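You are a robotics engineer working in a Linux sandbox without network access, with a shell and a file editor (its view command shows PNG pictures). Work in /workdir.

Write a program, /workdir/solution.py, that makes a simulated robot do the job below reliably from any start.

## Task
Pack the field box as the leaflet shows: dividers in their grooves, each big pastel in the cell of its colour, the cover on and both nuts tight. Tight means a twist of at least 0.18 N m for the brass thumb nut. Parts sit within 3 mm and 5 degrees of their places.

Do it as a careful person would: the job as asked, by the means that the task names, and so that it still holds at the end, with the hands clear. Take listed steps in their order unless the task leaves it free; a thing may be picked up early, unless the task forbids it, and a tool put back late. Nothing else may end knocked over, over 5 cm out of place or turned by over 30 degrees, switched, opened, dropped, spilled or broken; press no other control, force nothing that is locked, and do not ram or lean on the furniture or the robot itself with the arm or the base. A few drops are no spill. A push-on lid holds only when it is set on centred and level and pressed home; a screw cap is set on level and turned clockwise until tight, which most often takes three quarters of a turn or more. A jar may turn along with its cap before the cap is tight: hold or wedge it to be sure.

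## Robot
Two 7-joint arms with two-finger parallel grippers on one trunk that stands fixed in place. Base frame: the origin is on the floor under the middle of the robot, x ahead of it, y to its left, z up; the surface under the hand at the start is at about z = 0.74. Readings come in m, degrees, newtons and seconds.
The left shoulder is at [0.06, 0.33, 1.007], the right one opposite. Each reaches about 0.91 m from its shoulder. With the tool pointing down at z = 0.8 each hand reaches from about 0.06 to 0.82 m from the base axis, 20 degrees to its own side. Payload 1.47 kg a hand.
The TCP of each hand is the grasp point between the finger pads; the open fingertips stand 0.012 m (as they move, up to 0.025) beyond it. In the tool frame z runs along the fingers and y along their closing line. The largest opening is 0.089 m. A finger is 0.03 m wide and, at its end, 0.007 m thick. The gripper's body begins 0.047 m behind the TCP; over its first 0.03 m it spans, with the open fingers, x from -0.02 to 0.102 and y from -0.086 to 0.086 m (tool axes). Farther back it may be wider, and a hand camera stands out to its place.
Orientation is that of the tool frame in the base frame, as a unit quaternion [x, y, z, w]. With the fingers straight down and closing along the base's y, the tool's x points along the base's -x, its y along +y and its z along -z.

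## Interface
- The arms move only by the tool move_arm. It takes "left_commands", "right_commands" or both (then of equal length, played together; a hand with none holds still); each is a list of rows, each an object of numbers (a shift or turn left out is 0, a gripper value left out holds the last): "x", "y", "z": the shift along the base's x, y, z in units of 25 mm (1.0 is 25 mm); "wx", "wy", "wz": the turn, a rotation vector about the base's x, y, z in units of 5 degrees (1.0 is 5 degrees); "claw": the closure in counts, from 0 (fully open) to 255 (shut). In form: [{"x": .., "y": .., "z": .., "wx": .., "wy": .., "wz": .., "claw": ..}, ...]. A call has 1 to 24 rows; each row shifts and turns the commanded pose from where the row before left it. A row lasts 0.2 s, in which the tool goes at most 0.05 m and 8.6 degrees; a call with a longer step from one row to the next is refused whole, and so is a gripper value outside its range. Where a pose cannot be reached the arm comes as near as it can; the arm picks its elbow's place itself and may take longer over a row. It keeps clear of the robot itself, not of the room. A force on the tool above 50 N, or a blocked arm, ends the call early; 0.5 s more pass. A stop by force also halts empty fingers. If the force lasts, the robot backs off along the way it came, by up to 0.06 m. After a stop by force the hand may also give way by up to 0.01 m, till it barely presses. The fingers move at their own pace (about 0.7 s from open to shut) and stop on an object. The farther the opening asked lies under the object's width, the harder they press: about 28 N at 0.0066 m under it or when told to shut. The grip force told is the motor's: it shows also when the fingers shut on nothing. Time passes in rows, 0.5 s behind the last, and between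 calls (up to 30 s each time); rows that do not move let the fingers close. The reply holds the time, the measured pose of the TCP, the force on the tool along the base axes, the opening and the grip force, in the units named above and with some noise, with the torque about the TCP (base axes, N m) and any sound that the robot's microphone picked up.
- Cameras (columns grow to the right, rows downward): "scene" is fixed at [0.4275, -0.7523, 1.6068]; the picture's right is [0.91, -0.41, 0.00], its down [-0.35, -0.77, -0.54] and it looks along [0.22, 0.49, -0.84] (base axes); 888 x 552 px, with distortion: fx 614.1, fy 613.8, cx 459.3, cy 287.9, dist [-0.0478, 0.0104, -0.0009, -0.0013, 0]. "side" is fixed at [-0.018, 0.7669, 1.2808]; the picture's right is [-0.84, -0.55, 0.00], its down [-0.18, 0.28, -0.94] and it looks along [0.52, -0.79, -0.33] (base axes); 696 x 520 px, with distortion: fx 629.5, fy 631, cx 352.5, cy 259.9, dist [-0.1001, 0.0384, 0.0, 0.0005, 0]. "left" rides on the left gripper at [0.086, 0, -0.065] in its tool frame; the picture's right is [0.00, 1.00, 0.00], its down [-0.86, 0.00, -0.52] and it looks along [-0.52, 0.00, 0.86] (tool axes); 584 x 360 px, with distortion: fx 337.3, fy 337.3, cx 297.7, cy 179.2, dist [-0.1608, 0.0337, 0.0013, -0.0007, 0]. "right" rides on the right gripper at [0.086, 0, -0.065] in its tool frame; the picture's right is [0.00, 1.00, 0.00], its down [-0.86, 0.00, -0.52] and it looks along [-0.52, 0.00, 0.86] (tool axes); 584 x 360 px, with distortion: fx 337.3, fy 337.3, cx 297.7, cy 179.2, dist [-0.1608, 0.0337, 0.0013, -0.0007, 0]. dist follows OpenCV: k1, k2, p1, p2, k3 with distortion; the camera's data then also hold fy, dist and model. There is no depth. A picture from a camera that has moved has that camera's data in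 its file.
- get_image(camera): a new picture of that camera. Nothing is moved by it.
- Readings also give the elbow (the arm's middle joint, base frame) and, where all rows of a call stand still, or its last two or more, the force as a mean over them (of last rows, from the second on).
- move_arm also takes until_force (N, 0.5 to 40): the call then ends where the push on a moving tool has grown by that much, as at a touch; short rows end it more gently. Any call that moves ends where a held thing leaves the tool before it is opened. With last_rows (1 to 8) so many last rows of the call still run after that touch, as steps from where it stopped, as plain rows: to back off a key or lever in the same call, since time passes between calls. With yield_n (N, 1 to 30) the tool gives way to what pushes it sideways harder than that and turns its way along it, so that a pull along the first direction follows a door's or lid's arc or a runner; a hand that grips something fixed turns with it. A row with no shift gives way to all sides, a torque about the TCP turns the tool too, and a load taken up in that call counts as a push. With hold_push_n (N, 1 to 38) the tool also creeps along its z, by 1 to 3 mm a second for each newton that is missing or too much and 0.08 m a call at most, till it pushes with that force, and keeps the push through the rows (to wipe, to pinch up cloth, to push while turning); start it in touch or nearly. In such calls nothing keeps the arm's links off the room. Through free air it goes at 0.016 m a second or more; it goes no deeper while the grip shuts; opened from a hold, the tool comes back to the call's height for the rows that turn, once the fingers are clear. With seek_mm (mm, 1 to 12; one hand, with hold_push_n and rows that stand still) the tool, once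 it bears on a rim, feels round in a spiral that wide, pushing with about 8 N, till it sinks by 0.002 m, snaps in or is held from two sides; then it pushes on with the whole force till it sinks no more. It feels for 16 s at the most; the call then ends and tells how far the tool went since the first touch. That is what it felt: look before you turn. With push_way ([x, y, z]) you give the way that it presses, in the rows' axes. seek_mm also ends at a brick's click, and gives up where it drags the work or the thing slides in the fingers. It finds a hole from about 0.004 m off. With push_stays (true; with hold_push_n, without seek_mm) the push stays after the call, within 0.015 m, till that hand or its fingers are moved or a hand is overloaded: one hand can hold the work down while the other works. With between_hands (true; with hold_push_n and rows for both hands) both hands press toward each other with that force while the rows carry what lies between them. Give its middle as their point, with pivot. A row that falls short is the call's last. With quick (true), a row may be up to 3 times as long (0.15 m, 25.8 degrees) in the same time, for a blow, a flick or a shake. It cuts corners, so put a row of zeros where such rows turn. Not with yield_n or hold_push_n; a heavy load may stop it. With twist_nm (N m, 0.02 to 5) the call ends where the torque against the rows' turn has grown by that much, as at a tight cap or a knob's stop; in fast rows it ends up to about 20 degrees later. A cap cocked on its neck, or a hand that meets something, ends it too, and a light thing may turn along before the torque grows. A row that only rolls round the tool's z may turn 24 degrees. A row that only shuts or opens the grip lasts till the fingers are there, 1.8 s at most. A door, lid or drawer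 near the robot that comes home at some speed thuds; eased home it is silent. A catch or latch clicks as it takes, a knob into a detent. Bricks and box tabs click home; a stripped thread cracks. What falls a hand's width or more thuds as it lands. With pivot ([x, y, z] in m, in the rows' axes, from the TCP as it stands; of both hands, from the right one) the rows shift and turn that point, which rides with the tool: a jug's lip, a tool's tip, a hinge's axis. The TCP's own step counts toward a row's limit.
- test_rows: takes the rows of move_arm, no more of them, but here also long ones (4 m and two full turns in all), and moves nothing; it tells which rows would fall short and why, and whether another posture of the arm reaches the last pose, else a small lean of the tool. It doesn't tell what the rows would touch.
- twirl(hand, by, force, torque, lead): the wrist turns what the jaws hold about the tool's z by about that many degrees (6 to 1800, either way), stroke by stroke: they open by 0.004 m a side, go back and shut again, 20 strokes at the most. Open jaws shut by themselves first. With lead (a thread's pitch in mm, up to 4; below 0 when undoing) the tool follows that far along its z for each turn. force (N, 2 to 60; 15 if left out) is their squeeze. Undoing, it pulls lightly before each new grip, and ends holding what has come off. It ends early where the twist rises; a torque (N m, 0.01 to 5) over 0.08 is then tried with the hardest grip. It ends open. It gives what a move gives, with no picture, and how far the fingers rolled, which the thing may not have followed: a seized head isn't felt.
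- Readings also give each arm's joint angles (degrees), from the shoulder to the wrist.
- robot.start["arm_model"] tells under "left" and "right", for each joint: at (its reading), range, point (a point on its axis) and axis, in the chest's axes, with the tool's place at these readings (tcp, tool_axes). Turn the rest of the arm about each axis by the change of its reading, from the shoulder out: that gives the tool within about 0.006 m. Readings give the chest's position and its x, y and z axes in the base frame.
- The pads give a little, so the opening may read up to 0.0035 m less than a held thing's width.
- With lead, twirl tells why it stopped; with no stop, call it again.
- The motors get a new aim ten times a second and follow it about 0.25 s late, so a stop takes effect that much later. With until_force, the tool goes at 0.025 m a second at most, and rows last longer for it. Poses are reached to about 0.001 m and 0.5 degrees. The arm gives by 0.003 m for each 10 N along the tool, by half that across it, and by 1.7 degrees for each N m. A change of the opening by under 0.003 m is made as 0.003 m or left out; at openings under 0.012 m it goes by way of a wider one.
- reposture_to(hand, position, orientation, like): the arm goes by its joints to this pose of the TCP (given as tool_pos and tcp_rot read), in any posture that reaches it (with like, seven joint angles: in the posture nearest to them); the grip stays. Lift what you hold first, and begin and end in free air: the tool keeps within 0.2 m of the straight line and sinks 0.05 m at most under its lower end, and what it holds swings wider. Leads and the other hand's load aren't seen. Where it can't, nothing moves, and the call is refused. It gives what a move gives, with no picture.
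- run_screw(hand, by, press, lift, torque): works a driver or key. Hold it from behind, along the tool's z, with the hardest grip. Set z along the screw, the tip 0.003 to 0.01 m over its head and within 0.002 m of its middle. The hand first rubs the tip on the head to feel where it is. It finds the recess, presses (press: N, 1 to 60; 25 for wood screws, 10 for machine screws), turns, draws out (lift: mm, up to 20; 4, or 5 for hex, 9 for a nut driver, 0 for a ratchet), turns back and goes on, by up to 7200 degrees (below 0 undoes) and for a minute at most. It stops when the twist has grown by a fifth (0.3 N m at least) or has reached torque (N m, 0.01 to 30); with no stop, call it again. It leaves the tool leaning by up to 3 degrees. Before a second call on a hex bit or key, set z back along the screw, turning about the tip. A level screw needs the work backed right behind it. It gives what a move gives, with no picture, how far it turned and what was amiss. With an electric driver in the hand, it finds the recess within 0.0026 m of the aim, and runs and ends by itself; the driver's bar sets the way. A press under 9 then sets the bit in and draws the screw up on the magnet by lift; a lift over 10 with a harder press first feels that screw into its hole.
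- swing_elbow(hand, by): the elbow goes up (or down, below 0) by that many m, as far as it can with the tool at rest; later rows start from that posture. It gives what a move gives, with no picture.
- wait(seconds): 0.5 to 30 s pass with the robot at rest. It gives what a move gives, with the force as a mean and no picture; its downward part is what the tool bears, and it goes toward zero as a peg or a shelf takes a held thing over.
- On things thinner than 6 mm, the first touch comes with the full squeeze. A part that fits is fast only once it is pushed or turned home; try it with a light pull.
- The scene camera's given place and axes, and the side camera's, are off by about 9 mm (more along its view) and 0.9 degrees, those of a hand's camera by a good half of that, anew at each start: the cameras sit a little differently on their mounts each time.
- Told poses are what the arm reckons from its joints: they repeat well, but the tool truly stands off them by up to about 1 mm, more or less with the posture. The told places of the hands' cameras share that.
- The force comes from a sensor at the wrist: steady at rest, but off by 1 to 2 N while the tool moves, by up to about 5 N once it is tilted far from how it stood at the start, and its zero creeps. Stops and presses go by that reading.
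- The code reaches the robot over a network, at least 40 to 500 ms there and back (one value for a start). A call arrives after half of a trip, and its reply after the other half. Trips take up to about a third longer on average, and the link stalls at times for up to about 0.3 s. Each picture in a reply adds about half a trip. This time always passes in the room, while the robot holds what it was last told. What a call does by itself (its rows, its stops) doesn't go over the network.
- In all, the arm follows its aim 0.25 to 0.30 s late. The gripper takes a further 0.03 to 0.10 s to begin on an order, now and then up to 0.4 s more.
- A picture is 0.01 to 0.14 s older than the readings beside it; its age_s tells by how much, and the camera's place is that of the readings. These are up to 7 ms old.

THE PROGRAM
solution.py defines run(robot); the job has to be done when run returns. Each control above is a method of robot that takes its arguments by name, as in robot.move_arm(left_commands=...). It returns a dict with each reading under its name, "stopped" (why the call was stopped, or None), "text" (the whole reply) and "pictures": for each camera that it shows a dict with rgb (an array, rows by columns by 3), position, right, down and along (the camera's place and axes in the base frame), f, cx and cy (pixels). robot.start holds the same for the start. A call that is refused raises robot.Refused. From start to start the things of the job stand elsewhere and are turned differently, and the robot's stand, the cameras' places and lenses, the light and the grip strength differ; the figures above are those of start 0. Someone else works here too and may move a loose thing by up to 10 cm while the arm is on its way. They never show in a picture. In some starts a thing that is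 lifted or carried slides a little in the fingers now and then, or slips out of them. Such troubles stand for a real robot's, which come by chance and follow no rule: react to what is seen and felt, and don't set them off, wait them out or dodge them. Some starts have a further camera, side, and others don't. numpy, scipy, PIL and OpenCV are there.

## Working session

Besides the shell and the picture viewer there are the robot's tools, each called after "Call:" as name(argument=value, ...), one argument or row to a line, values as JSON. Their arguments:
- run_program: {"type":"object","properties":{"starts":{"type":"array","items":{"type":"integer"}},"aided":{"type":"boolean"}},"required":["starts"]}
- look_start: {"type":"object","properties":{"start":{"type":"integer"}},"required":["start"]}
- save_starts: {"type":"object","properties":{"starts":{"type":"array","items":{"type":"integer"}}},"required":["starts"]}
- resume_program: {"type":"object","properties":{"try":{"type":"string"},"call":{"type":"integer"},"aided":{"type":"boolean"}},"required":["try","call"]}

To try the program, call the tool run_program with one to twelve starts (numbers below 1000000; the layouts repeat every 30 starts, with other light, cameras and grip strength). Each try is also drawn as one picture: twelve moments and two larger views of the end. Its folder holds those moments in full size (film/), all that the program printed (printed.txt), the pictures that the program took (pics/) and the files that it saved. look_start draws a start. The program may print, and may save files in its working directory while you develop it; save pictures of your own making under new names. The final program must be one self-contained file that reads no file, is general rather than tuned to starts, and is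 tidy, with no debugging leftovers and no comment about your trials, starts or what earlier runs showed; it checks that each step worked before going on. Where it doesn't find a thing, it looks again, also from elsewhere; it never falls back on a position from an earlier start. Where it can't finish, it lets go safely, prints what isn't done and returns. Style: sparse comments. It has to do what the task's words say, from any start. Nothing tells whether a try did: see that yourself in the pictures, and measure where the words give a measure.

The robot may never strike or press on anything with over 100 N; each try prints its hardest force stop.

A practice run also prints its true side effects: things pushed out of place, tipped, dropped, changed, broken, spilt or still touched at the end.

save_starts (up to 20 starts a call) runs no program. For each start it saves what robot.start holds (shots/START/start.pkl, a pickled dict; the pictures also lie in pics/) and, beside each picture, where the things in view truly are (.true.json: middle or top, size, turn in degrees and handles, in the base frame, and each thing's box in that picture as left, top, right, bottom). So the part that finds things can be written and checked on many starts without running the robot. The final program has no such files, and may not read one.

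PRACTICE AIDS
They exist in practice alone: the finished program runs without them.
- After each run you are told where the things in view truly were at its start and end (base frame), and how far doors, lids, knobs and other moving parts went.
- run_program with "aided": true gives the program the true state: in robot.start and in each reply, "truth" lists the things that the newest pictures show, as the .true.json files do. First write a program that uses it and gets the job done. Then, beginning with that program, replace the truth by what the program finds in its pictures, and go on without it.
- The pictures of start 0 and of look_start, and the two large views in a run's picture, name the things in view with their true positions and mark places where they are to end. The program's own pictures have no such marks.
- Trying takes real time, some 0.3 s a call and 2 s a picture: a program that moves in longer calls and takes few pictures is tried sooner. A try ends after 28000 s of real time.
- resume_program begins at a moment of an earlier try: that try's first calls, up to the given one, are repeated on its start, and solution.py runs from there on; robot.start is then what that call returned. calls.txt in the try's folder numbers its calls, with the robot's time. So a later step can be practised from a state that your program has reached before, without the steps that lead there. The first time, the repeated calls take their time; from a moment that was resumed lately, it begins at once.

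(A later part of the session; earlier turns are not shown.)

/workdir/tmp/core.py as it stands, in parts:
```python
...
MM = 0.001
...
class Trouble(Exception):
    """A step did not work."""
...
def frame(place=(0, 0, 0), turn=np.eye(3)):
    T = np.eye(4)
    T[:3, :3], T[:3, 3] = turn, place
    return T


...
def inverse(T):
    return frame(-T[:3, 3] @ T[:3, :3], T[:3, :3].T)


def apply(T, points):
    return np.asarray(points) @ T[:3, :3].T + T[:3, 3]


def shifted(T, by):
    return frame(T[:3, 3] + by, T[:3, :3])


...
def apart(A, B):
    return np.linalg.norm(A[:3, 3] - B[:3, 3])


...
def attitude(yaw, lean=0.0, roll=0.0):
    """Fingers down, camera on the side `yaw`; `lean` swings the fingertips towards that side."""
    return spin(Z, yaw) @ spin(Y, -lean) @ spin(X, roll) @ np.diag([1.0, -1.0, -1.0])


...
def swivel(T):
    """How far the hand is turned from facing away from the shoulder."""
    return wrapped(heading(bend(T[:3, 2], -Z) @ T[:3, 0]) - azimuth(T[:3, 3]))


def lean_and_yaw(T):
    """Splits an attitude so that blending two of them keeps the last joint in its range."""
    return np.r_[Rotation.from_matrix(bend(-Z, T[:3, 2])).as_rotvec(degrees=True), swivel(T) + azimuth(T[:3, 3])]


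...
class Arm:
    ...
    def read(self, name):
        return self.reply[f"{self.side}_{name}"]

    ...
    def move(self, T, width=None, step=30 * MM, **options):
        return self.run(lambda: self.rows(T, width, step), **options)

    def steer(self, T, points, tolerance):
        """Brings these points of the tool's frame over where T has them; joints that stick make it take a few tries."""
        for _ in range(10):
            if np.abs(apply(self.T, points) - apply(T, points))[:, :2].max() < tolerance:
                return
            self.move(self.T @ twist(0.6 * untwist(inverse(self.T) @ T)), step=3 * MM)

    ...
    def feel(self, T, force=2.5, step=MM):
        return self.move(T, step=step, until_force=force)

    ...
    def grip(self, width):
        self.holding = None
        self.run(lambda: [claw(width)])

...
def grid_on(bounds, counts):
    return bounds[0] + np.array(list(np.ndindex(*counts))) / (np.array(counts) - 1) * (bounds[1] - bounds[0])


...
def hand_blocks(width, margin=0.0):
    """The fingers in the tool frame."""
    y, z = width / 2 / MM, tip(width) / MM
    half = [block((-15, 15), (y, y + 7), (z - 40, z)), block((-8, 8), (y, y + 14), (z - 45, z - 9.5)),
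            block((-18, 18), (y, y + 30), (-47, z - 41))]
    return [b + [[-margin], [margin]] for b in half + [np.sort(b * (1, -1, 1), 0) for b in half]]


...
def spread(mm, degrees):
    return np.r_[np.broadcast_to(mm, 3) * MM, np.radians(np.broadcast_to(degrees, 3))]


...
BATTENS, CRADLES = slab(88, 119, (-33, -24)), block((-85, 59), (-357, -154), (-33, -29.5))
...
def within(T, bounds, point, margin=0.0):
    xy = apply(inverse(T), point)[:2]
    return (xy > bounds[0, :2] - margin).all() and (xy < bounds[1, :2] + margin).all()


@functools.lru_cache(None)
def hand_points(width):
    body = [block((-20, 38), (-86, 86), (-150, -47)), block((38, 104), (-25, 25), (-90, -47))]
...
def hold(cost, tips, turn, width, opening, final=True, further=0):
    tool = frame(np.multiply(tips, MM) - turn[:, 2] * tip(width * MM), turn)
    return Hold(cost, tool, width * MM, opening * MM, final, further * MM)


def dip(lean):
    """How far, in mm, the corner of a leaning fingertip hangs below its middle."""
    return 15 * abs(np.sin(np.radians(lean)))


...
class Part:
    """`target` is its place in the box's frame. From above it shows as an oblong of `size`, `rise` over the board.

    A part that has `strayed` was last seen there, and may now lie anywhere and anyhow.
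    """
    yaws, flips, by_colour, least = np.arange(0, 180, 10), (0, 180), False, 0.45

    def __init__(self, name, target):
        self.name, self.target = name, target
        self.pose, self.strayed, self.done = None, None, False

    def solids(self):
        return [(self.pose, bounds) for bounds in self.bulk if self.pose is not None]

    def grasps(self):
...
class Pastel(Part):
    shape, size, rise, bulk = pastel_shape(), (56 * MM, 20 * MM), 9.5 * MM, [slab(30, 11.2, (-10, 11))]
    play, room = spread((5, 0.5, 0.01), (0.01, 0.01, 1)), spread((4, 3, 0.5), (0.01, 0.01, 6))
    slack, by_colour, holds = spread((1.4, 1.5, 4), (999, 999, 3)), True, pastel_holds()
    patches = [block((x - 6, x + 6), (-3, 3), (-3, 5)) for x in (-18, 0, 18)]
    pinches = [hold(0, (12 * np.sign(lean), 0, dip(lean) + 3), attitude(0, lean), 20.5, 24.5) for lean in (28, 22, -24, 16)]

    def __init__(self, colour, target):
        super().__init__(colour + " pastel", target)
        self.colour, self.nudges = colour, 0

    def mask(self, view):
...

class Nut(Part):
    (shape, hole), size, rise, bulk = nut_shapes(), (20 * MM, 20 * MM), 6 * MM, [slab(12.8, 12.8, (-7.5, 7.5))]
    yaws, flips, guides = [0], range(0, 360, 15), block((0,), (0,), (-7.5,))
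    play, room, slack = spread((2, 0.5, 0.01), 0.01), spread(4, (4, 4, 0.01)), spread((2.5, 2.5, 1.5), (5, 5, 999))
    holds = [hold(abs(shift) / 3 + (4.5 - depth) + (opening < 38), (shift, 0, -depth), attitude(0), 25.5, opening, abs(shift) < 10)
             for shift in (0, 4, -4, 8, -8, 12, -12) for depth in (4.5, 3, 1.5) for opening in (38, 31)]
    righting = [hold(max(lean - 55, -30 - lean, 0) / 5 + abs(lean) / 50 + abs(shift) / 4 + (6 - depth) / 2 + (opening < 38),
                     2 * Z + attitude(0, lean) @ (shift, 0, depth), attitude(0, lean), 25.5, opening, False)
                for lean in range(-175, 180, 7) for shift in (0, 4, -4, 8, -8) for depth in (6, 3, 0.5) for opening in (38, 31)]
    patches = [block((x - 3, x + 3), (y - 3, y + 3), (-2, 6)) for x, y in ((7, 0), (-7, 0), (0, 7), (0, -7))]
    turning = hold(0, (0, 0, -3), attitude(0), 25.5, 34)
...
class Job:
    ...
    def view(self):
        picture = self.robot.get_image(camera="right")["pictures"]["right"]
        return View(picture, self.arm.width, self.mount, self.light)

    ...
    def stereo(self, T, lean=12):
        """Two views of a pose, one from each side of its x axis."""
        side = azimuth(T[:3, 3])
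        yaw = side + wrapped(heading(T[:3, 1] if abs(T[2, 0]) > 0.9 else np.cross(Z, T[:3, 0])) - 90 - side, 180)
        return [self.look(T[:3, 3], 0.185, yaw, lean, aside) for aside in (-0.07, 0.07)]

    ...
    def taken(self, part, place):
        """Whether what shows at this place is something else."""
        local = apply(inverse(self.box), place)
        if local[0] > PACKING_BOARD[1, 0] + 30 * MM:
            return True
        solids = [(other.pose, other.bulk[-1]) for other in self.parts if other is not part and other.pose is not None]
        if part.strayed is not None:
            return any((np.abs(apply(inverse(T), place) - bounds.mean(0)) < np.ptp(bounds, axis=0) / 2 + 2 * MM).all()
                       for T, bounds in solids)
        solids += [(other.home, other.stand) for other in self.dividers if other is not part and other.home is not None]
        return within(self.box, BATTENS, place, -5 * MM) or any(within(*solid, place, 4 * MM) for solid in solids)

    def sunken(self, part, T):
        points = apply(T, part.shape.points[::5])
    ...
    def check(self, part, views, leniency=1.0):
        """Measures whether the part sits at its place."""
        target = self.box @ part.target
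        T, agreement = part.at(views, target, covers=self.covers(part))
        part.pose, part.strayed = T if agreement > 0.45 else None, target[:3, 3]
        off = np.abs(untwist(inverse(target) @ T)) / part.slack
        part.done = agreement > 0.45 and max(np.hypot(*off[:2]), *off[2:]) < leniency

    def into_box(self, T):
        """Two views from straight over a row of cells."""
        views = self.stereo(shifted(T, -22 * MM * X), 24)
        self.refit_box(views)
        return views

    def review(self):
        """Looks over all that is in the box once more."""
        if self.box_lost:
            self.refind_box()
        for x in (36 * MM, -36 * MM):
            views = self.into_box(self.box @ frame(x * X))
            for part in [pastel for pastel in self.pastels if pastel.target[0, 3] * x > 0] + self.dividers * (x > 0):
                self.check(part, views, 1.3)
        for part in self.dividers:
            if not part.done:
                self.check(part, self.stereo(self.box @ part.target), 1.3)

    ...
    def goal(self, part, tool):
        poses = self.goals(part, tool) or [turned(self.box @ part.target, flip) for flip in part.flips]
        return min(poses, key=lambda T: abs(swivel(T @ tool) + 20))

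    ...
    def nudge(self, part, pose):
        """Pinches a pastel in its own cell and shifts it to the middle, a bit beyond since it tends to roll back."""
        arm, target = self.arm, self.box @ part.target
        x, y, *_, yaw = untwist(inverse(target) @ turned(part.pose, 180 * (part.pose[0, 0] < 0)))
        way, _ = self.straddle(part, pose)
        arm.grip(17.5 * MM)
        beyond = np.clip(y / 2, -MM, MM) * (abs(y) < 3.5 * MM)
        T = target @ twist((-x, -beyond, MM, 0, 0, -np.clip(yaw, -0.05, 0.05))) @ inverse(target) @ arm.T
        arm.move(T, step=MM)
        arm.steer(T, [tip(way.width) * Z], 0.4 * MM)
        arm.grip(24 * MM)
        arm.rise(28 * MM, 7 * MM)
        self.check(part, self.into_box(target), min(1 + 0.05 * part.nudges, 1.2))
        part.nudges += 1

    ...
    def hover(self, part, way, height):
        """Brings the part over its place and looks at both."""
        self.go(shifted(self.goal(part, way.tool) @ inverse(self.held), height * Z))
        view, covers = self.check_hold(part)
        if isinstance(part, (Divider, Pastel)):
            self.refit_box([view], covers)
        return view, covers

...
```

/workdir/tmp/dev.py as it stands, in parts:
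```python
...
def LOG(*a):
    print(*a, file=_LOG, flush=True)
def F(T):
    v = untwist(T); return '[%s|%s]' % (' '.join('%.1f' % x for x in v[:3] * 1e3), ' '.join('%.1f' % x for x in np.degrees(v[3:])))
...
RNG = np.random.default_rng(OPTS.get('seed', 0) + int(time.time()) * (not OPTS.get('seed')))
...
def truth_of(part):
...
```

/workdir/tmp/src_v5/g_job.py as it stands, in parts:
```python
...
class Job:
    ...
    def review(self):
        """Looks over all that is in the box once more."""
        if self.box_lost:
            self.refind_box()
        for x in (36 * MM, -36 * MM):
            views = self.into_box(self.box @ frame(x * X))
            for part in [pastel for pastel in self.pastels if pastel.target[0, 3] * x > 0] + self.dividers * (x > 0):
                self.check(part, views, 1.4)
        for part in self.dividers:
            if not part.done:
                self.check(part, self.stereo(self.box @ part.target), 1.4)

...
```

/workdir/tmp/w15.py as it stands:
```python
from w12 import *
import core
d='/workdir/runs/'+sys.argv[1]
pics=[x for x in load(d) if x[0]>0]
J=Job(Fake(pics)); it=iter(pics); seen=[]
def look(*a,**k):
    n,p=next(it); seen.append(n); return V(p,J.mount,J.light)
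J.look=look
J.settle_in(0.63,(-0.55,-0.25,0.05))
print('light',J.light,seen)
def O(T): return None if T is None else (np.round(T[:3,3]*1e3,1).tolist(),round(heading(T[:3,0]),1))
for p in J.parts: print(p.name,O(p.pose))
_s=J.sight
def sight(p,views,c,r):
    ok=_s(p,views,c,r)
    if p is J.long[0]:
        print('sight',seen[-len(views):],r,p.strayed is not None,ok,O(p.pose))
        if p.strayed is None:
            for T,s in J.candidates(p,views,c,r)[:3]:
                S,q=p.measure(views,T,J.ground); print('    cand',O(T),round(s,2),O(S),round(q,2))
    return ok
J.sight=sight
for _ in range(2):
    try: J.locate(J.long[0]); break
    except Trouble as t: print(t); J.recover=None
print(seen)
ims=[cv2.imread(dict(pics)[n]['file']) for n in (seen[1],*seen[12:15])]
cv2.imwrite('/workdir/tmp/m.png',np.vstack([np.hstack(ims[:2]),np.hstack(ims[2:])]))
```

View /workdir/tmp/m.png

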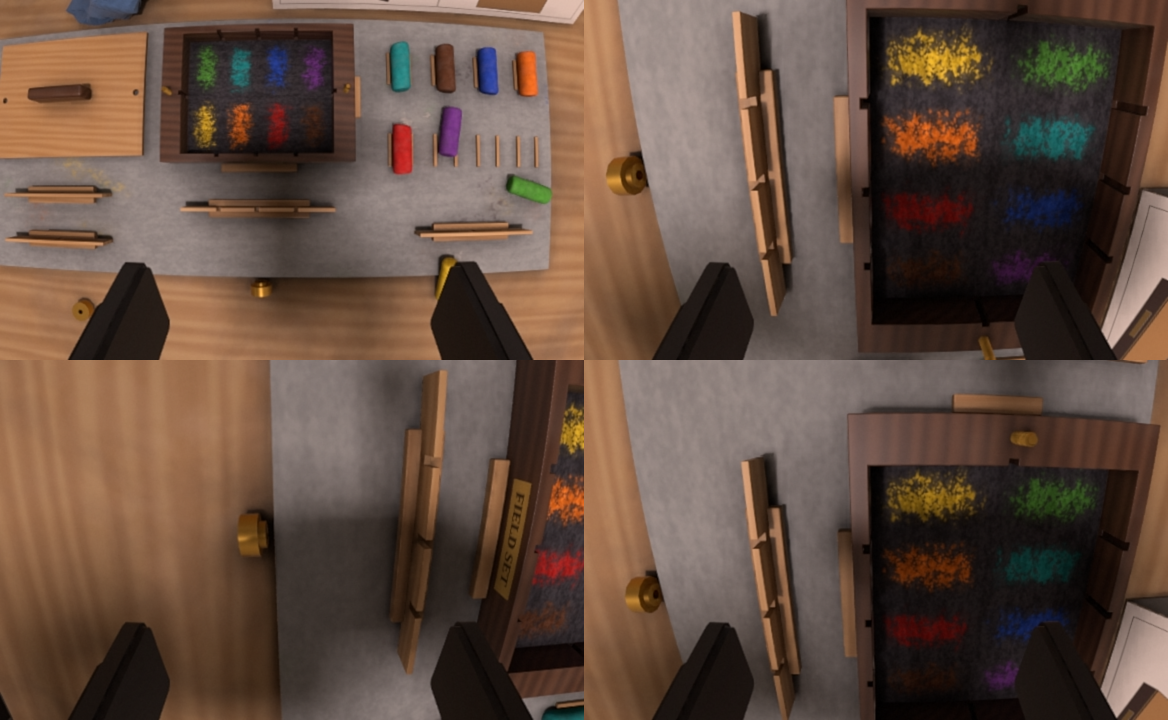

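```bash
cd /workdir/tmp; cat ed.py | head -30; python3 - <<'E'
import re
def sub(p,a,b):
    s=open(p).read(); assert s.count(a)==1,(p,a,s.count(a)); open(p,'w').write(s.replace(a,b))
J='/workdir/src/g_job.py'; P='/workdir/src/f_parts.py'; E='/workdir/src/e_site.py'
sub(E,'''@functools.lru_cache(None)
def hand_points''','''def encloses(T, bounds, point, margin):
    return (np.abs(apply(inverse(T), point) - bounds.mean(0)) < np.ptp(bounds, axis=0) / 2 + margin).all()


@functools.lru_cache(None)
def hand_points''')
sub(J,'''            return any((np.abs(apply(inverse(T), place) - bounds.mean(0)) < np.ptp(bounds, axis=0) / 2 + 2 * MM).all()
                       for T, bounds in solids)
''','''            return any(encloses(T, bounds, place, 2 * MM) for T, bounds in solids)
''')
sub(J,'''        return within(self.box, BATTENS, place, -5 * MM) or any(within(*solid, place, 4 * MM) for solid in solids)
''','''        return within(self.box, BATTENS, place, -5 * MM) or any(
            encloses(T, bounds, np.r_[place[:2], apply(T, bounds.mean(0))[2]], 4 * MM) for T, bounds in solids)
''')
sub(J,'''key=lambda T: abs(swivel(T @ tool) + 20))''','''key=lambda T: abs(lean_and_yaw(T @ tool)[3] - part.facing))''')
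sub(P,'''    A part that has `strayed` was last seen there, and may now lie anywhere and anyhow.
    """
    yaws, flips, by_colour, least = np.arange(0, 180, 10), (0, 180), False, 0.45''','''    A part that has `strayed` was last seen there, and may now lie anywhere and anyhow.
    `facing` is the yaw that the hand prefers at the part's place.
    """
    yaws, flips, facing, by_colour, least = np.arange(0, 180, 10), (0, 180), -20, False, 0.45''')
sub(P,'''class Nut(Part):
''','''class Nut(Part):
    """The jaws close on it along the pastels' length, so that a jolt of the box doesn't set them rolling."""
''')
sub(P,'''yaws, flips, guides = [0], range(0, 360, 15), block''','''yaws, flips, facing, guides = [0], range(0, 360, 15), 90, block''')
sub(P,'spread((1.4, 1.5, 4), (999, 999, 3))','spread((1.3, 1.3, 4), (999, 999, 3))')
sub(J,'min(1 + 0.05 * part.nudges, 1.2)','min(1 + 0.06 * part.nudges, 1.3)')
sub(J,'self.check(part, views, 1.3)','self.check(part, views, 1.4)')
sub(J,'self.check(part, self.stereo(self.box @ part.target), 1.3)','self.check(part, self.stereo(self.box @ part.target), 1.4)')
E
cat /workdir/src/[a-z]_*.py > core.py; python3 w15.py 034_start219 | tail -6
cat > drop1.py <<'E'
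_choose = Job.choose
def choose(s, part):
    if isinstance(part, Pastel):
        part.variant = v = RNG.choice(['B', 'C', 'G'])
        lean, depth = {'B': (26, -1), 'C': (26, -2), 'G': (18, 2.5)}[v]
        part.holds = [hold(-1, (lean / 3 + 2 * (depth < 0), 0, dip(lean) / 2 - depth), attitude(0, lean), 22.5, 34)] + Pastel.holds
    T, way = _choose(s, part)
    if isinstance(part, Pastel): LOG('  variant', part.variant if way is part.holds[0] else 'A')
    return T, way
Job.choose = choose
def put_pastel(self, part, way):
    arm = self.arm
    self.hover(part, way, 38 * MM)
    T = self.goal(part, way.tool) @ inverse(self.held)
    ribs = np.concatenate([grid_on(bounds, (2, 2, 2)) for bounds in hand_blocks(way.width)[1::3]])
    T[2, 3] += self.box[2, 3] - MM - apply(T, ribs)[:, 2].min() + 2 * MM * (part.variant == 'G' and way is part.holds[0])
    arm.move(shifted(T, 22 * MM * Z), step=4 * MM)
    arm.steer(shifted(T, 22 * MM * Z), [self.held[:3, 3]], 0.5 * MM)
    if arm.feel(T, 3, 1.5 * MM) and apart(arm.T, T) > 5 * MM:
        raise Trouble("it does not go into its cell")
    self.view(); LOG('  before release', F(inverse(self.box @ part.target) @ arm.T @ self.held), truth_of(part), arm.read('ft_force'), [t['centre'] for t in self.robot.truth if part.name in t['name']])
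    part.pose, self.load = arm.T @ self.held, None
    arm.grip(25.5 * MM)
    self.view(); LOG('  after release', truth_of(part))
    arm.move(arm.T @ frame(-28 * MM * Z), step=7 * MM)
    self.check(part, self.into_box(self.box @ part.target))
Job.put_pastel = put_pastel
E
bash build.sh "limit=7000,test='drop1'"; cd ..; python3 -c "import solution"; rm -f log.txt
```

```text
def sub(path, old, new):
    s=open(path).read(); assert s.count(old)==1,(path,old,s.count(old)); open(path,'w').write(s.replace(old,new))
def between(path,a,b,new):
    s=open(path).read(); i=s.index(a); j=s.index(b,i+1) if b else len(s); open(path,'w').write(s[:i]+new+s[j:])
G,A,C,V,E,P,J=['/workdir/src/'+n+'.py' for n in 'a_geo b_arm c_shapes d_view e_site f_parts g_job'.split()]; D='/workdir/tmp/dev.py'
nut ([501.1, -200.8, 752.6], np.float64(-176.6))
sight [40, 42] 0.03 False True ([598.2, -199.5, 776.3], np.float64(89.9))
    cand ([599.5, -212.8, 761.8], np.float64(88.0)) 0.85 ([598.2, -199.5, 776.3], np.float64(89.9)) 0.81
    cand ([596.5, -185.8, 761.8], np.float64(88.0)) 0.81 ([598.2, -199.5, 776.3], np.float64(89.9)) 0.81
    cand ([622.0, -181.3, 761.8], np.float64(120.0)) 0.2 ([627.0, -177.3, 777.9], np.float64(117.7)) 0.15
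[6, 9, 11, 14, 16, 19, 21, 24, 26, 29, 31, 34, 40, 42]
Traceback (most recent call last):
  File "/workdir/tmp/w15.py", line 28, in <module>
    cv2.imwrite('/workdir/tmp/m.png',np.vstack([np.hstack(ims[:2]),np.hstack(ims[2:])]))
                                     ~~~~~~~~~^^^^^^^^^^^^^^^^^^^^^^^^^^^^^^^^^^^^^^^^^
    return _nx.concatenate(arrs, 0, dtype=dtype, casting=casting)
           ~~~~~~~~~~~~~~~^^^^^^^^^^^^^^^^^^^^^^^^^^^^^^^^^^^^^^^
ValueError: all the input array dimensions except for the concatenation axis must match exactly, but along dimension 1, the array at index 0 has size 1168 and the array at index 1 has size 584
```

Call:
run_program(
  starts=[219,213,214,221,222,223,224,225,226,229,230,237],
  aided=true,
)

```text
start 219: the program ran to its end; ended at 1352 s after 714 calls; force stops 0; side effects: none; picture: runs/038_start219/film.png
truly, at the start (base frame, m): long divider middle [0.598, -0.2, 0.763], turned -90.0 degrees; short divider middle [0.613, 0.06, 0.763], turned -90.0 degrees; short divider middle [0.555, 0.06, 0.763], turned -90.0 degrees; short divider middle [0.568, -0.46, 0.763], turned -90.0 degrees; big yellow pastel middle [0.507, -0.43, 0.76], turned 1.0 degrees; big orange pastel middle [0.768, -0.541, 0.761], turned 0.0 degrees; big red pastel middle [0.668, -0.37, 0.761], turned 0.0 degrees; big brown pastel middle [0.768, -0.427, 0.761], turned 0.0 degrees; big green pastel middle [0.619, -0.537, 0.761], turned 73.0 degrees; big teal pastel middle [0.768, -0.37, 0.761], turned 0.0 degrees; big blue pastel middle [0.768, -0.484, 0.761], turned 0.0 degrees; big purple pastel middle [0.69, -0.43, 0.762], turned 172.0 degrees; field box cover middle [0.741, 0.055, 0.767], turned -90.0 degrees; brass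 thumb nut middle [0.501, -0.201, 0.752], turned -88.0 degrees; brass thumb nut middle [0.459, 0.039, 0.747], turned 115.0 degrees; packing board middle [0.673, -0.2, 0.749], turned -90.0 degrees
truly, at the end (base frame, m): long divider middle [0.73, -0.199, 0.771], turned 90.0 degrees; short divider middle [0.729, -0.199, 0.771], turned -180.0 degrees; short divider middle [0.729, -0.155, 0.771], turned -180.0 degrees; short divider middle [0.73, -0.244, 0.771], turned 0.0 degrees; big yellow pastel middle [0.694, -0.133, 0.769], turned -1.0 degrees; big orange pastel middle [0.695, -0.175, 0.769], turned -1.0 degrees; big red pastel middle [0.695, -0.222, 0.769], turned 0.0 degrees; big brown pastel middle [0.693, -0.266, 0.77], turned 1.0 degrees; big green pastel middle [0.766, -0.134, 0.769], turned 180.0 degrees; big teal pastel middle [0.767, -0.177, 0.769], turned -2.0 degrees; big blue pastel middle [0.766, -0.222, 0.769], turned 1.0 degrees; big purple pastel middle [0.765, -0.266, 0.769], turned -180.0 degrees; field box cover middle [0.73, -0.199, 0.801], turned -90.0 degrees; brass thumb nut middle [0.73, -0.1, 0.798], turned -93.0 degrees; brass thumb nut middle [0.73, -0.299, 0.798], turned 147.0 degrees; walnut field box middle [0.73, -0.199, 0.777], turned -90.0 degrees
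The field box is packed.

start 213: the program ran to its end; ended at 1414 s after 802 calls; force stops 0; side effects: none; picture: runs/038_start213/film.png
truly, at the start (base frame, m): long divider middle [0.598, -0.2, 0.763], turned -90.0 degrees; short divider middle [0.613, 0.06, 0.763], turned -90.0 degrees; short divider middle [0.555, 0.06, 0.763], turned -90.0 degrees; short divider middle [0.568, -0.46, 0.763], turned -90.0 degrees; big yellow pastel middle [0.474, -0.42, 0.75], turned -123.0 degrees; big orange pastel middle [0.783, -0.567, 0.762], turned 13.0 degrees; big red pastel middle [0.615, -0.371, 0.761], turned -151.0 degrees; big brown pastel middle [0.768, -0.427, 0.761], turned 0.0 degrees; big green pastel middle [0.643, -0.571, 0.761], turned -72.0 degrees; big teal pastel middle [0.768, -0.37, 0.761], turned 0.0 degrees; big blue pastel middle [0.799, -0.495, 0.761], turned -87.0 degrees; big purple pastel middle [0.668, -0.427, 0.761], turned 0.0 degrees; field box cover middle [0.741, 0.055, 0.767], turned -90.0 degrees; brass thumb nut middle [0.502, -0.296, 0.751], turned 26.0 degrees; brass thumb nut middle [0.502, -0.351, 0.75], turned -60.0 degrees; packing board middle [0.673, -0.2, 0.749], turned -90.0 degrees
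truly, at the end (base frame, m): long divider middle [0.73, -0.199, 0.771], turned 90.0 degrees; short divider middle [0.73, -0.155, 0.771], turned -180.0 degrees; short divider middle [0.73, -0.199, 0.771], turned 180.0 degrees; short divider middle [0.73, -0.243, 0.771], turned 0.0 degrees; big yellow pastel middle [0.695, -0.134, 0.769], turned 179.0 degrees; big orange pastel middle [0.695, -0.178, 0.769], turned 0.0 degrees; big red pastel middle [0.695, -0.223, 0.769], turned -179.0 degrees; big brown pastel middle [0.694, -0.265, 0.77], turned 0.0 degrees; big green pastel middle [0.766, -0.133, 0.769], turned 1.0 degrees; big teal pastel middle [0.766, -0.177, 0.769], turned 0.0 degrees; big blue pastel middle [0.766, -0.223, 0.769], turned 178.0 degrees; big purple pastel middle [0.767, -0.267, 0.769], turned 2.0 degrees; field box cover middle [0.729, -0.198, 0.801], turned -90.0 degrees; brass thumb nut middle [0.73, -0.1, 0.798], turned 12.0 degrees; brass thumb nut middle [0.73, -0.299, 0.798], turned -77.0 degrees; walnut field box middle [0.73, -0.199, 0.777], turned -90.0 degrees
The field box is packed.

start 214: the program ran to its end; ended at 1611 s after 859 calls; force stops 0; side effects: none; picture: runs/038_start214/film.png
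truly, at the start (base frame, m): long divider middle [0.598, -0.2, 0.763], turned -90.0 degrees; short divider middle [0.613, 0.06, 0.763], turned -90.0 degrees; short divider middle [0.555, 0.06, 0.763], turned -90.0 degrees; short divider middle [0.568, -0.46, 0.763], turned -90.0 degrees; big yellow pastel middle [0.739, -0.496, 0.762], turned 101.0 degrees; big orange pastel middle [0.75, -0.594, 0.757], turned 42.0 degrees; big red pastel middle [0.668, -0.37, 0.761], turned 0.0 degrees; big brown pastel middle [0.768, -0.427, 0.761], turned 0.0 degrees; big green pastel middle [0.611, -0.618, 0.75], turned 176.0 degrees; big teal pastel middle [0.76, -0.343, 0.761], turned 175.0 degrees; big blue pastel middle [0.478, -0.468, 0.75], turned -95.0 degrees; big purple pastel middle [0.668, -0.427, 0.761], turned 0.0 degrees; field box cover middle [0.738, 0.072, 0.767], turned 84.0 degrees; brass thumb nut middle [0.493, -0.012, 0.747], turned -42.0 degrees; brass thumb nut middle [0.444, -0.287, 0.747], turned 129.0 degrees; packing board middle [0.673, -0.2, 0.749], turned -90.0 degrees
truly, at the end (base frame, m): long divider middle [0.73, -0.2, 0.771], turned 90.0 degrees; short divider middle [0.73, -0.157, 0.771], turned -180.0 degrees; short divider middle [0.73, -0.244, 0.771], turned -180.0 degrees; short divider middle [0.73, -0.201, 0.771], turned 0.0 degrees; big yellow pastel middle [0.694, -0.135, 0.769], turned -179.0 degrees; big orange pastel middle [0.694, -0.179, 0.769], turned -1.0 degrees; big red pastel middle [0.696, -0.223, 0.769], turned 0.0 degrees; big brown pastel middle [0.694, -0.266, 0.769], turned 0.0 degrees; big green pastel middle [0.765, -0.134, 0.769], turned -179.0 degrees; big teal pastel middle [0.767, -0.178, 0.77],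 turned -179.0 degrees; big blue pastel middle [0.766, -0.222, 0.769], turned 1.0 degrees; big purple pastel middle [0.767, -0.266, 0.769], turned 0.0 degrees; field box cover middle [0.73, -0.2, 0.801], turned 90.0 degrees; brass thumb nut middle [0.73, -0.101, 0.798], turned 39.0 degrees; brass thumb nut middle [0.731, -0.3, 0.798], turned 57.0 degrees; walnut field box middle [0.73, -0.2, 0.777], turned -90.0 degrees
cover: the fingers met something
nut: it slipped out of the fingers
nut: it slipped out of the fingers
nut: it has moved
nut: it slipped out of the fingers
The field box is packed.

start 221: the program ran to its end; ended at 1942 s after 944 calls; force stops 0; side effects: none; picture: runs/038_start221/film.png
truly, at the start (base frame, m): long divider middle [0.598, -0.2, 0.763], turned -90.0 degrees; short divider middle [0.613, 0.06, 0.763], turned -90.0 degrees; short divider middle [0.555, 0.06, 0.763], turned -90.0 degrees; short divider middle [0.568, -0.46, 0.763], turned -90.0 degrees; big yellow pastel middle [0.499, -0.441, 0.757], turned 166.0 degrees; big orange pastel middle [0.615, -0.521, 0.761], turned -101.0 degrees; big red pastel middle [0.668, -0.37, 0.761], turned 0.0 degrees; big brown pastel middle [0.768, -0.427, 0.761], turned 0.0 degrees; big green pastel middle [0.7, -0.523, 0.761], turned -110.0 degrees; big teal pastel middle [0.768, -0.37, 0.761], turned 0.0 degrees; big blue pastel middle [0.768, -0.484, 0.761], turned 0.0 degrees; big purple pastel middle [0.635, -0.426, 0.761], turned 175.0 degrees; field box cover middle [0.738, 0.082, 0.767], turned 98.0 degrees; brass thumb nut middle [0.494, -0.231, 0.747], turned -52.0 degrees; brass thumb nut middle [0.488, -0.34, 0.747], turned 22.0 degrees; packing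 board middle [0.673, -0.2, 0.749], turned -90.0 degrees
truly, at the end (base frame, m): long divider middle [0.731, -0.2, 0.771], turned 91.0 degrees; short divider middle [0.731, -0.156, 0.771], turned -179.0 degrees; short divider middle [0.731, -0.243, 0.771], turned -179.0 degrees; short divider middle [0.731, -0.199, 0.771], turned 1.0 degrees; big yellow pastel middle [0.694, -0.134, 0.769], turned -178.0 degrees; big orange pastel middle [0.695, -0.178, 0.769], turned 3.0 degrees; big red pastel middle [0.694, -0.223, 0.769], turned 1.0 degrees; big brown pastel middle [0.694, -0.267, 0.769], turned 4.0 degrees; big green pastel middle [0.765, -0.134, 0.769], turned -180.0 degrees; big teal pastel middle [0.766, -0.177, 0.769], turned 0.0 degrees; big blue pastel middle [0.765, -0.22, 0.769], turned 2.0 degrees; big purple pastel middle [0.765, -0.265, 0.769], turned -178.0 degrees; field box cover middle [0.731, -0.201, 0.801], turned 90.0 degrees; brass thumb nut middle [0.732, -0.299, 0.798], turned 24.0 degrees; brass thumb nut middle [0.729, -0.1, 0.798], turned -138.0 degrees; walnut field box middle [0.731, -0.2, 0.777], turned -89.0 degrees
nut: it does not go on its stud
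nut: it does not go on its stud
The field box is packed.

start 222: the program ran to its end; ended at 1349 s after 654 calls; force stops 0; side effects: none; picture: runs/038_start222/film.png
truly, at the start (base frame, m): long divider middle [0.548, -0.2, 0.763], turned -90.0 degrees; short divider middle [0.563, 0.06, 0.763], turned -90.0 degrees; short divider middle [0.505, 0.06, 0.763], turned -90.0 degrees; short divider middle [0.518, -0.46, 0.763], turned -90.0 degrees; big yellow pastel middle [0.618, -0.484, 0.761], turned 0.0 degrees; big orange pastel middle [0.555, -0.616, 0.75], turned -152.0 degrees; big red pastel middle [0.618, -0.37, 0.761], turned 0.0 degrees; big brown pastel middle [0.718, -0.427, 0.761], turned 0.0 degrees; big green pastel middle [0.451, -0.522, 0.758], turned 145.0 degrees; big teal pastel middle [0.718, -0.37, 0.761], turned 0.0 degrees; big blue pastel middle [0.639, -0.595, 0.75], turned -180.0 degrees; big purple pastel middle [0.569, -0.438, 0.761], turned -163.0 degrees; field box cover middle [0.691, 0.055, 0.767], turned -90.0 degrees; brass thumb nut middle [0.453, -0.318, 0.751], turned 78.0 degrees; brass thumb nut middle [0.496, -0.081, 0.758], turned 154.0 degrees; packing board middle [0.623, -0.2, 0.749], turned -90.0 degrees
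truly, at the end (base frame, m): long divider middle [0.681, -0.2, 0.771], turned 90.0 degrees; short divider middle [0.68, -0.2, 0.771], turned 180.0 degrees; short divider middle [0.681, -0.244, 0.771], turned 180.0 degrees; short divider middle [0.681, -0.156, 0.771], turned -1.0 degrees; big yellow pastel middle [0.645, -0.135, 0.769], turned -1.0 degrees; big orange pastel middle [0.646, -0.177, 0.769], turned 180.0 degrees; big red pastel middle [0.646, -0.218, 0.769], turned 0.0 degrees; big brown pastel middle [0.644, -0.257, 0.769], turned 0.0 degrees; big green pastel middle [0.717, -0.135, 0.769], turned 180.0 degrees; big teal pastel middle [0.716, -0.178, 0.769], turned -1.0 degrees; big blue pastel middle [0.717, -0.22, 0.769], turned 179.0 degrees; big purple pastel middle [0.715, -0.263, 0.769], turned -179.0 degrees; field box cover middle [0.681, -0.201, 0.801], turned -91.0 degrees; brass thumb nut middle [0.682, -0.101, 0.798], turned 54.0 degrees; brass thumb nut middle [0.68, -0.3, 0.798], turned -158.0 degrees; walnut field box middle [0.681, -0.2, 0.777], turned -90.0 degrees
The field box is packed.

start 223: the program ran to its end; ended at 1365 s after 725 calls; force stops 0; side effects: none; picture: runs/038_start223/film.png
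truly, at the start (base frame, m): long divider middle [0.598, -0.2, 0.763], turned -90.0 degrees; short divider middle [0.613, 0.06, 0.763], turned -90.0 degrees; short divider middle [0.555, 0.06, 0.763], turned -90.0 degrees; short divider middle [0.568, -0.46, 0.763], turned -90.0 degrees; big yellow pastel middle [0.625, -0.501, 0.761], turned 83.0 degrees; big orange pastel middle [0.673, -0.596, 0.75], turned 4.0 degrees; big red pastel middle [0.668, -0.37, 0.761], turned 0.0 degrees; big brown pastel middle [0.768, -0.427, 0.761], turned 0.0 degrees; big green pastel middle [0.563, -0.609, 0.75], turned 155.0 degrees; big teal pastel middle [0.768, -0.37, 0.761], turned 0.0 degrees; big blue pastel middle [0.799, -0.48, 0.761], turned -178.0 degrees; big purple pastel middle [0.668, -0.427, 0.761], turned 0.0 degrees; field box cover middle [0.741, 0.055, 0.767], turned -90.0 degrees; brass thumb nut middle [0.55, -0.35, 0.758], turned 89.0 degrees; brass thumb nut middle [0.46, -0.189, 0.747], turned -36.0 degrees; packing board middle [0.673, -0.2, 0.749], turned -90.0 degrees
truly, at the end (base frame, m): long divider middle [0.73, -0.2, 0.771], turned 90.0 degrees; short divider middle [0.729, -0.156, 0.771], turned -180.0 degrees; short divider middle [0.73, -0.2, 0.771], turned -180.0 degrees; short divider middle [0.73, -0.244, 0.771], turned 0.0 degrees; big yellow pastel middle [0.694, -0.134, 0.769], turned -180.0 degrees; big orange pastel middle [0.695, -0.177, 0.769], turned -2.0 degrees; big red pastel middle [0.696, -0.222, 0.769], turned 0.0 degrees; big brown pastel middle [0.695, -0.266, 0.769], turned 3.0 degrees; big green pastel middle [0.766, -0.135, 0.769], turned 179.0 degrees; big teal pastel middle [0.766, -0.179, 0.769], turned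 3.0 degrees; big blue pastel middle [0.766, -0.222, 0.769], turned 180.0 degrees; big purple pastel middle [0.767, -0.266, 0.769], turned 0.0 degrees; field box cover middle [0.729, -0.199, 0.801], turned -90.0 degrees; brass thumb nut middle [0.73, -0.3, 0.798], turned 167.0 degrees; brass thumb nut middle [0.73, -0.101, 0.798], turned 23.0 degrees; walnut field box middle [0.73, -0.2, 0.777], turned -90.0 degrees
nut: it slipped out of the fingers
The field box is packed.

start 224: the program ran to its end; ended at 1322 s after 674 calls; force stops 0; side effects: none; picture: runs/038_start224/film.png
truly, at the start (base frame, m): long divider middle [0.598, -0.2, 0.763], turned -90.0 degrees; short divider middle [0.613, 0.06, 0.763], turned -90.0 degrees; short divider middle [0.555, 0.06, 0.763], turned -90.0 degrees; short divider middle [0.568, -0.46, 0.763], turned -90.0 degrees; big yellow pastel middle [0.501, -0.515, 0.758], turned -10.0 degrees; big orange pastel middle [0.616, -0.467, 0.761], turned -178.0 degrees; big red pastel middle [0.668, -0.37, 0.761], turned 0.0 degrees; big brown pastel middle [0.768, -0.427, 0.761], turned 0.0 degrees; big green pastel middle [0.656, -0.595, 0.75], turned -8.0 degrees; big teal pastel middle [0.768, -0.37, 0.761], turned 0.0 degrees; big blue pastel middle [0.741, -0.6, 0.75], turned 10.0 degrees; big purple pastel middle [0.668, -0.427, 0.761], turned 0.0 degrees; field box cover middle [0.741, 0.055, 0.767], turned -90.0 degrees; brass thumb nut middle [0.603, -0.358, 0.758], turned 171.0 degrees; brass thumb nut middle [0.504, -0.28, 0.752], turned -36.0 degrees; packing board middle [0.673, -0.2, 0.749], turned -90.0 degrees
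truly, at the end (base frame, m): long divider middle [0.73, -0.2, 0.771], turned 90.0 degrees; short divider middle [0.73, -0.156, 0.771], turned -180.0 degrees; short divider middle [0.73, -0.244, 0.771], turned -180.0 degrees; short divider middle [0.73, -0.2, 0.771], turned -180.0 degrees; big yellow pastel middle [0.694, -0.134, 0.769], turned 2.0 degrees; big orange pastel middle [0.694, -0.177, 0.769], turned 180.0 degrees; big red pastel middle [0.695, -0.222, 0.769], turned 3.0 degrees; big brown pastel middle [0.695, -0.266, 0.77], turned -1.0 degrees; big green pastel middle [0.767, -0.134, 0.769], turned -2.0 degrees; big teal pastel middle [0.765, -0.178, 0.769], turned 0.0 degrees; big blue pastel middle [0.766, -0.221, 0.769], turned -180.0 degrees; big purple pastel middle [0.766, -0.266, 0.769], turned 0.0 degrees; field box cover middle [0.73, -0.2, 0.801], turned -90.0 degrees; brass thumb nut middle [0.731, -0.3, 0.798], turned -132.0 degrees; brass thumb nut middle [0.73, -0.101, 0.798], turned -32.0 degrees; walnut field box middle [0.73, -0.2, 0.777], turned -90.0 degrees
The field box is packed.

start 225: the program ran to its end; ended at 1601 s after 810 calls; force stops 0; side effects: none; picture: runs/038_start225/film.png
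truly, at the start (base frame, m): long divider middle [0.598, -0.2, 0.763], turned -90.0 degrees; short divider middle [0.613, 0.06, 0.763], turned -90.0 degrees; short divider middle [0.555, 0.06, 0.763], turned -90.0 degrees; short divider middle [0.568, -0.46, 0.763], turned -90.0 degrees; big yellow pastel middle [0.668, -0.484, 0.761], turned 0.0 degrees; big orange pastel middle [0.643, -0.595, 0.757], turned -40.0 degrees; big red pastel middle [0.668, -0.37, 0.761], turned 0.0 degrees; big brown pastel middle [0.768, -0.427, 0.761], turned 0.0 degrees; big green pastel middle [0.494, -0.419, 0.75], turned -105.0 degrees; big teal pastel middle [0.768, -0.37, 0.761], turned 0.0 degrees; big blue pastel middle [0.768, -0.484, 0.761], turned 0.0 degrees; big purple pastel middle [0.668, -0.427, 0.761], turned 0.0 degrees; field box cover middle [0.741, 0.055, 0.767], turned -90.0 degrees; brass thumb nut middle [0.536, -0.276, 0.758], turned 153.0 degrees; brass thumb nut middle [0.566, -0.068, 0.758], turned 65.0 degrees; packing board middle [0.673, -0.2, 0.749], turned -90.0 degrees
truly, at the end (base frame, m): long divider middle [0.73, -0.2, 0.771], turned 90.0 degrees; short divider middle [0.73, -0.156, 0.771], turned 180.0 degrees; short divider middle [0.73, -0.2, 0.771], turned 180.0 degrees; short divider middle [0.73, -0.244, 0.771], turned 0.0 degrees; big yellow pastel middle [0.695, -0.133, 0.769], turned -1.0 degrees; big orange pastel middle [0.695, -0.177, 0.769], turned 1.0 degrees; big red pastel middle [0.696, -0.221, 0.769], turned -2.0 degrees; big brown pastel middle [0.693, -0.264, 0.769], turned 0.0 degrees; big green pastel middle [0.767, -0.134, 0.769], turned 0.0 degrees; big teal pastel middle [0.766, -0.177, 0.77], turned -1.0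 degrees; big blue pastel middle [0.767, -0.222, 0.769], turned -1.0 degrees; big purple pastel middle [0.766, -0.265, 0.769], turned 1.0 degrees; field box cover middle [0.731, -0.2, 0.801], turned -90.0 degrees; brass thumb nut middle [0.73, -0.299, 0.798], turned -123.0 degrees; brass thumb nut middle [0.73, -0.1, 0.798], turned 111.0 degrees; walnut field box middle [0.73, -0.2, 0.777], turned -90.0 degrees
The field box is packed.

start 226: the program ran to its end; ended at 1650 s after 730 calls; force stops 0; side effects: none; picture: runs/038_start226/film.png
truly, at the start (base frame, m): long divider middle [0.598, -0.2, 0.763], turned -90.0 degrees; short divider middle [0.613, 0.06, 0.763], turned -90.0 degrees; short divider middle [0.555, 0.06, 0.763], turned -90.0 degrees; short divider middle [0.568, -0.46, 0.763], turned -90.0 degrees; big yellow pastel middle [0.668, -0.484, 0.761], turned 0.0 degrees; big orange pastel middle [0.723, -0.623, 0.75], turned 179.0 degrees; big red pastel middle [0.668, -0.37, 0.761], turned 0.0 degrees; big brown pastel middle [0.768, -0.427, 0.761], turned 0.0 degrees; big green pastel middle [0.743, -0.54, 0.761], turned 179.0 degrees; big teal pastel middle [0.605, -0.399, 0.761], turned -93.0 degrees; big blue pastel middle [0.605, -0.599, 0.751], turned 12.0 degrees; big purple pastel middle [0.668, -0.427, 0.761], turned 0.0 degrees; field box cover middle [0.735, 0.143, 0.767], turned -99.0 degrees; brass thumb nut middle [0.503, -0.084, 0.751], turned -31.0 degrees; brass thumb nut middle [0.502, -0.14, 0.75], turned -179.0 degrees
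truly, at the end (base frame, m): long divider middle [0.73, -0.199, 0.771], turned 90.0 degrees; short divider middle [0.73, -0.155, 0.771], turned 180.0 degrees; short divider middle [0.73, -0.243, 0.771], turned 180.0 degrees; short divider middle [0.73, -0.199, 0.771], turned 0.0 degrees; big yellow pastel middle [0.694, -0.132, 0.769], turned -2.0 degrees; big orange pastel middle [0.695, -0.176, 0.769], turned 179.0 degrees; big red pastel middle [0.696, -0.22, 0.769], turned -1.0 degrees; big brown pastel middle [0.694, -0.266, 0.77], turned 1.0 degrees; big green pastel middle [0.768, -0.134, 0.769], turned 179.0 degrees; big teal pastel middle [0.767, -0.177, 0.769], turned -1.0 degrees; big blue pastel middle [0.768, -0.222, 0.77], turned 180.0 degrees; big purple pastel middle [0.766, -0.265, 0.769], turned 0.0 degrees; field box cover middle [0.73, -0.2, 0.801], turned -90.0 degrees; brass thumb nut middle [0.731, -0.1, 0.798], turned 113.0 degrees; brass thumb nut middle [0.73, -0.299, 0.798], turned 156.0 degrees; walnut field box middle [0.731, -0.199, 0.777], turned -90.0 degrees
The field box is packed.

start 229: the program ran to its end; ended at 1385 s after 663 calls; force stops 0; side effects: none; picture: runs/038_start229/film.png
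truly, at the start (base frame, m): long divider middle [0.598, -0.2, 0.763], turned -90.0 degrees; short divider middle [0.613, 0.06, 0.763], turned -90.0 degrees; short divider middle [0.555, 0.06, 0.763], turned -90.0 degrees; short divider middle [0.568, -0.46, 0.763], turned -90.0 degrees; big yellow pastel middle [0.668, -0.484, 0.761], turned 0.0 degrees; big orange pastel middle [0.609, -0.548, 0.761], turned 82.0 degrees; big red pastel middle [0.668, -0.37, 0.761], turned 0.0 degrees; big brown pastel middle [0.768, -0.427, 0.761], turned 0.0 degrees; big green pastel middle [0.692, -0.619, 0.75], turned -150.0 degrees; big teal pastel middle [0.768, -0.37, 0.761], turned 0.0 degrees; big blue pastel middle [0.734, -0.539, 0.761], turned -79.0 degrees; big purple pastel middle [0.668, -0.427, 0.761], turned 0.0 degrees; field box cover middle [0.741, 0.055, 0.767], turned -90.0 degrees; brass thumb nut middle [0.46, -0.116, 0.747], turned 159.0 degrees; brass thumb nut middle [0.451, -0.192, 0.747], turned 90.0 degrees; packing board middle [0.673, -0.2, 0.749], turned -90.0 degrees
truly, at the end (base frame, m): long divider middle [0.73, -0.2, 0.771], turned 90.0 degrees; short divider middle [0.73, -0.199, 0.771], turned -180.0 degrees; short divider middle [0.73, -0.243, 0.771], turned -180.0 degrees; short divider middle [0.73, -0.155, 0.771], turned 0.0 degrees; big yellow pastel middle [0.694, -0.134, 0.769], turned 0.0 degrees; big orange pastel middle [0.693, -0.177, 0.769], turned 179.0 degrees; big red pastel middle [0.696, -0.221, 0.769], turned 2.0 degrees; big brown pastel middle [0.695, -0.265, 0.769], turned 2.0 degrees; big green pastel middle [0.766, -0.133, 0.769], turned -180.0 degrees; big teal pastel middle [0.766, -0.178, 0.769], turned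 0.0 degrees; big blue pastel middle [0.767, -0.222, 0.769], turned 0.0 degrees; big purple pastel middle [0.767, -0.265, 0.769], turned 0.0 degrees; field box cover middle [0.731, -0.2, 0.801], turned -90.0 degrees; brass thumb nut middle [0.73, -0.1, 0.798], turned -156.0 degrees; brass thumb nut middle [0.73, -0.299, 0.798], turned 152.0 degrees; walnut field box middle [0.73, -0.2, 0.777], turned -90.0 degrees
The field box is packed.

start 230: the program ran to its end; ended at 1790 s after 870 calls; force stops 0; side effects: none; picture: runs/038_start230/film.png
truly, at the start (base frame, m): long divider middle [0.598, -0.2, 0.763], turned -90.0 degrees; short divider middle [0.613, 0.06, 0.763], turned -90.0 degrees; short divider middle [0.555, 0.06, 0.763], turned -90.0 degrees; short divider middle [0.568, -0.46, 0.763], turned -90.0 degrees; big yellow pastel middle [0.711, -0.534, 0.761], turned 28.0 degrees; big orange pastel middle [0.745, -0.594, 0.75], turned -173.0 degrees; big red pastel middle [0.668, -0.37, 0.761], turned 0.0 degrees; big brown pastel middle [0.768, -0.427, 0.761], turned 0.0 degrees; big green pastel middle [0.634, -0.555, 0.762], turned 74.0 degrees; big teal pastel middle [0.768, -0.37, 0.761], turned 0.0 degrees; big blue pastel middle [0.805, -0.5, 0.761], turned -67.0 degrees; big purple pastel middle [0.668, -0.427, 0.761], turned 0.0 degrees; field box cover middle [0.741, 0.055, 0.767], turned -90.0 degrees; brass thumb nut middle [0.471, -0.184, 0.747], turned 163.0 degrees; brass thumb nut middle [0.544, -0.051, 0.758], turned 11.0 degrees; packing board middle [0.673, -0.2, 0.749], turned -90.0 degrees
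truly, at the end (base frame, m): long divider middle [0.73, -0.2, 0.771], turned 90.0 degrees; short divider middle [0.73, -0.156, 0.771], turned 180.0 degrees; short divider middle [0.73, -0.2, 0.771], turned 180.0 degrees; short divider middle [0.73, -0.244, 0.771], turned 0.0 degrees; big yellow pastel middle [0.696, -0.135, 0.769], turned 0.0 degrees; big orange pastel middle [0.694, -0.178, 0.769], turned 180.0 degrees; big red pastel middle [0.695, -0.222, 0.769], turned 2.0 degrees; big brown pastel middle [0.694, -0.266, 0.77], turned -1.0 degrees; big green pastel middle [0.767, -0.135, 0.769], turned 179.0 degrees; big teal pastel middle [0.766, -0.178, 0.769], turned 1.0 degrees; big blue pastel middle [0.766, -0.222, 0.769], turned -1.0 degrees; big purple pastel middle [0.766, -0.266, 0.769], turned 0.0 degrees; field box cover middle [0.729, -0.201, 0.801], turned -90.0 degrees; brass thumb nut middle [0.73, -0.3, 0.798], turned -121.0 degrees; brass thumb nut middle [0.731, -0.101, 0.798], turned 57.0 degrees; walnut field box middle [0.73, -0.2, 0.777], turned -90.0 degrees
long divider: it slipped out of the fingers
short divider: it slipped out of the fingers
short divider: it slipped out of the fingers
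The field box is packed.

start 237: the program ran to its end; ended at 1344 s after 684 calls; force stops 1, the hardest at 50 N; side effects: none; picture: runs/038_start237/film.png
truly, at the start (base frame, m): long divider middle [0.598, -0.25, 0.763], turned -90.0 degrees; short divider middle [0.613, 0.01, 0.763], turned -90.0 degrees; short divider middle [0.555, 0.01, 0.763], turned -90.0 degrees; short divider middle [0.568, -0.51, 0.763], turned -90.0 degrees; big yellow pastel middle [0.721, -0.537, 0.761], turned 85.0 degrees; big orange pastel middle [0.727, -0.612, 0.761], turned 99.0 degrees; big red pastel middle [0.668, -0.42, 0.761], turned 0.0 degrees; big brown pastel middle [0.603, -0.448, 0.761], turned -85.0 degrees; big green pastel middle [0.478, -0.534, 0.75], turned -105.0 degrees; big teal pastel middle [0.768, -0.42, 0.761], turned 0.0 degrees; big blue pastel middle [0.641, -0.614, 0.761], turned -63.0 degrees; big purple pastel middle [0.668, -0.477, 0.761], turned 0.0 degrees; field box cover middle [0.741, 0.005, 0.767], turned -90.0 degrees; brass thumb nut middle [0.575, -0.386, 0.758], turned 9.0 degrees; brass thumb nut middle [0.472, -0.268, 0.747], turned 110.0 degrees; packing board middle [0.673, -0.25, 0.749], turned -90.0 degrees
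truly, at the end (base frame, m): long divider middle [0.731, -0.25, 0.771], turned 91.0 degrees; short divider middle [0.73, -0.206, 0.771], turned -180.0 degrees; short divider middle [0.73, -0.25, 0.771], turned -179.0 degrees; short divider middle [0.731, -0.294, 0.771], turned 0.0 degrees; big yellow pastel middle [0.694, -0.186, 0.769], turned -179.0 degrees; big orange pastel middle [0.694, -0.228, 0.769], turned 180.0 degrees; big red pastel middle [0.697, -0.272, 0.769], turned 2.0 degrees; big brown pastel middle [0.696, -0.316, 0.769], turned 2.0 degrees; big green pastel middle [0.767, -0.183, 0.769], turned -1.0 degrees; big teal pastel middle [0.765, -0.228, 0.769], turned 1.0 degrees; big blue pastel middle [0.768, -0.272, 0.769], turned 3.0 degrees; big purple pastel middle [0.768, -0.315, 0.769], turned 1.0 degrees; field box cover middle [0.73, -0.251, 0.801], turned -89.0 degrees; brass thumb nut middle [0.731, -0.35, 0.798], turned 90.0 degrees; brass thumb nut middle [0.73, -0.151, 0.798], turned 176.0 degrees; walnut field box middle [0.731, -0.25, 0.777], turned -90.0 degrees
brown pastel: stopped in row 1 (right hand): the force on the tool passed its limit at 50 N (the readings are from after the stop); the commanded pose is now the measured one
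The field box is packed.
```

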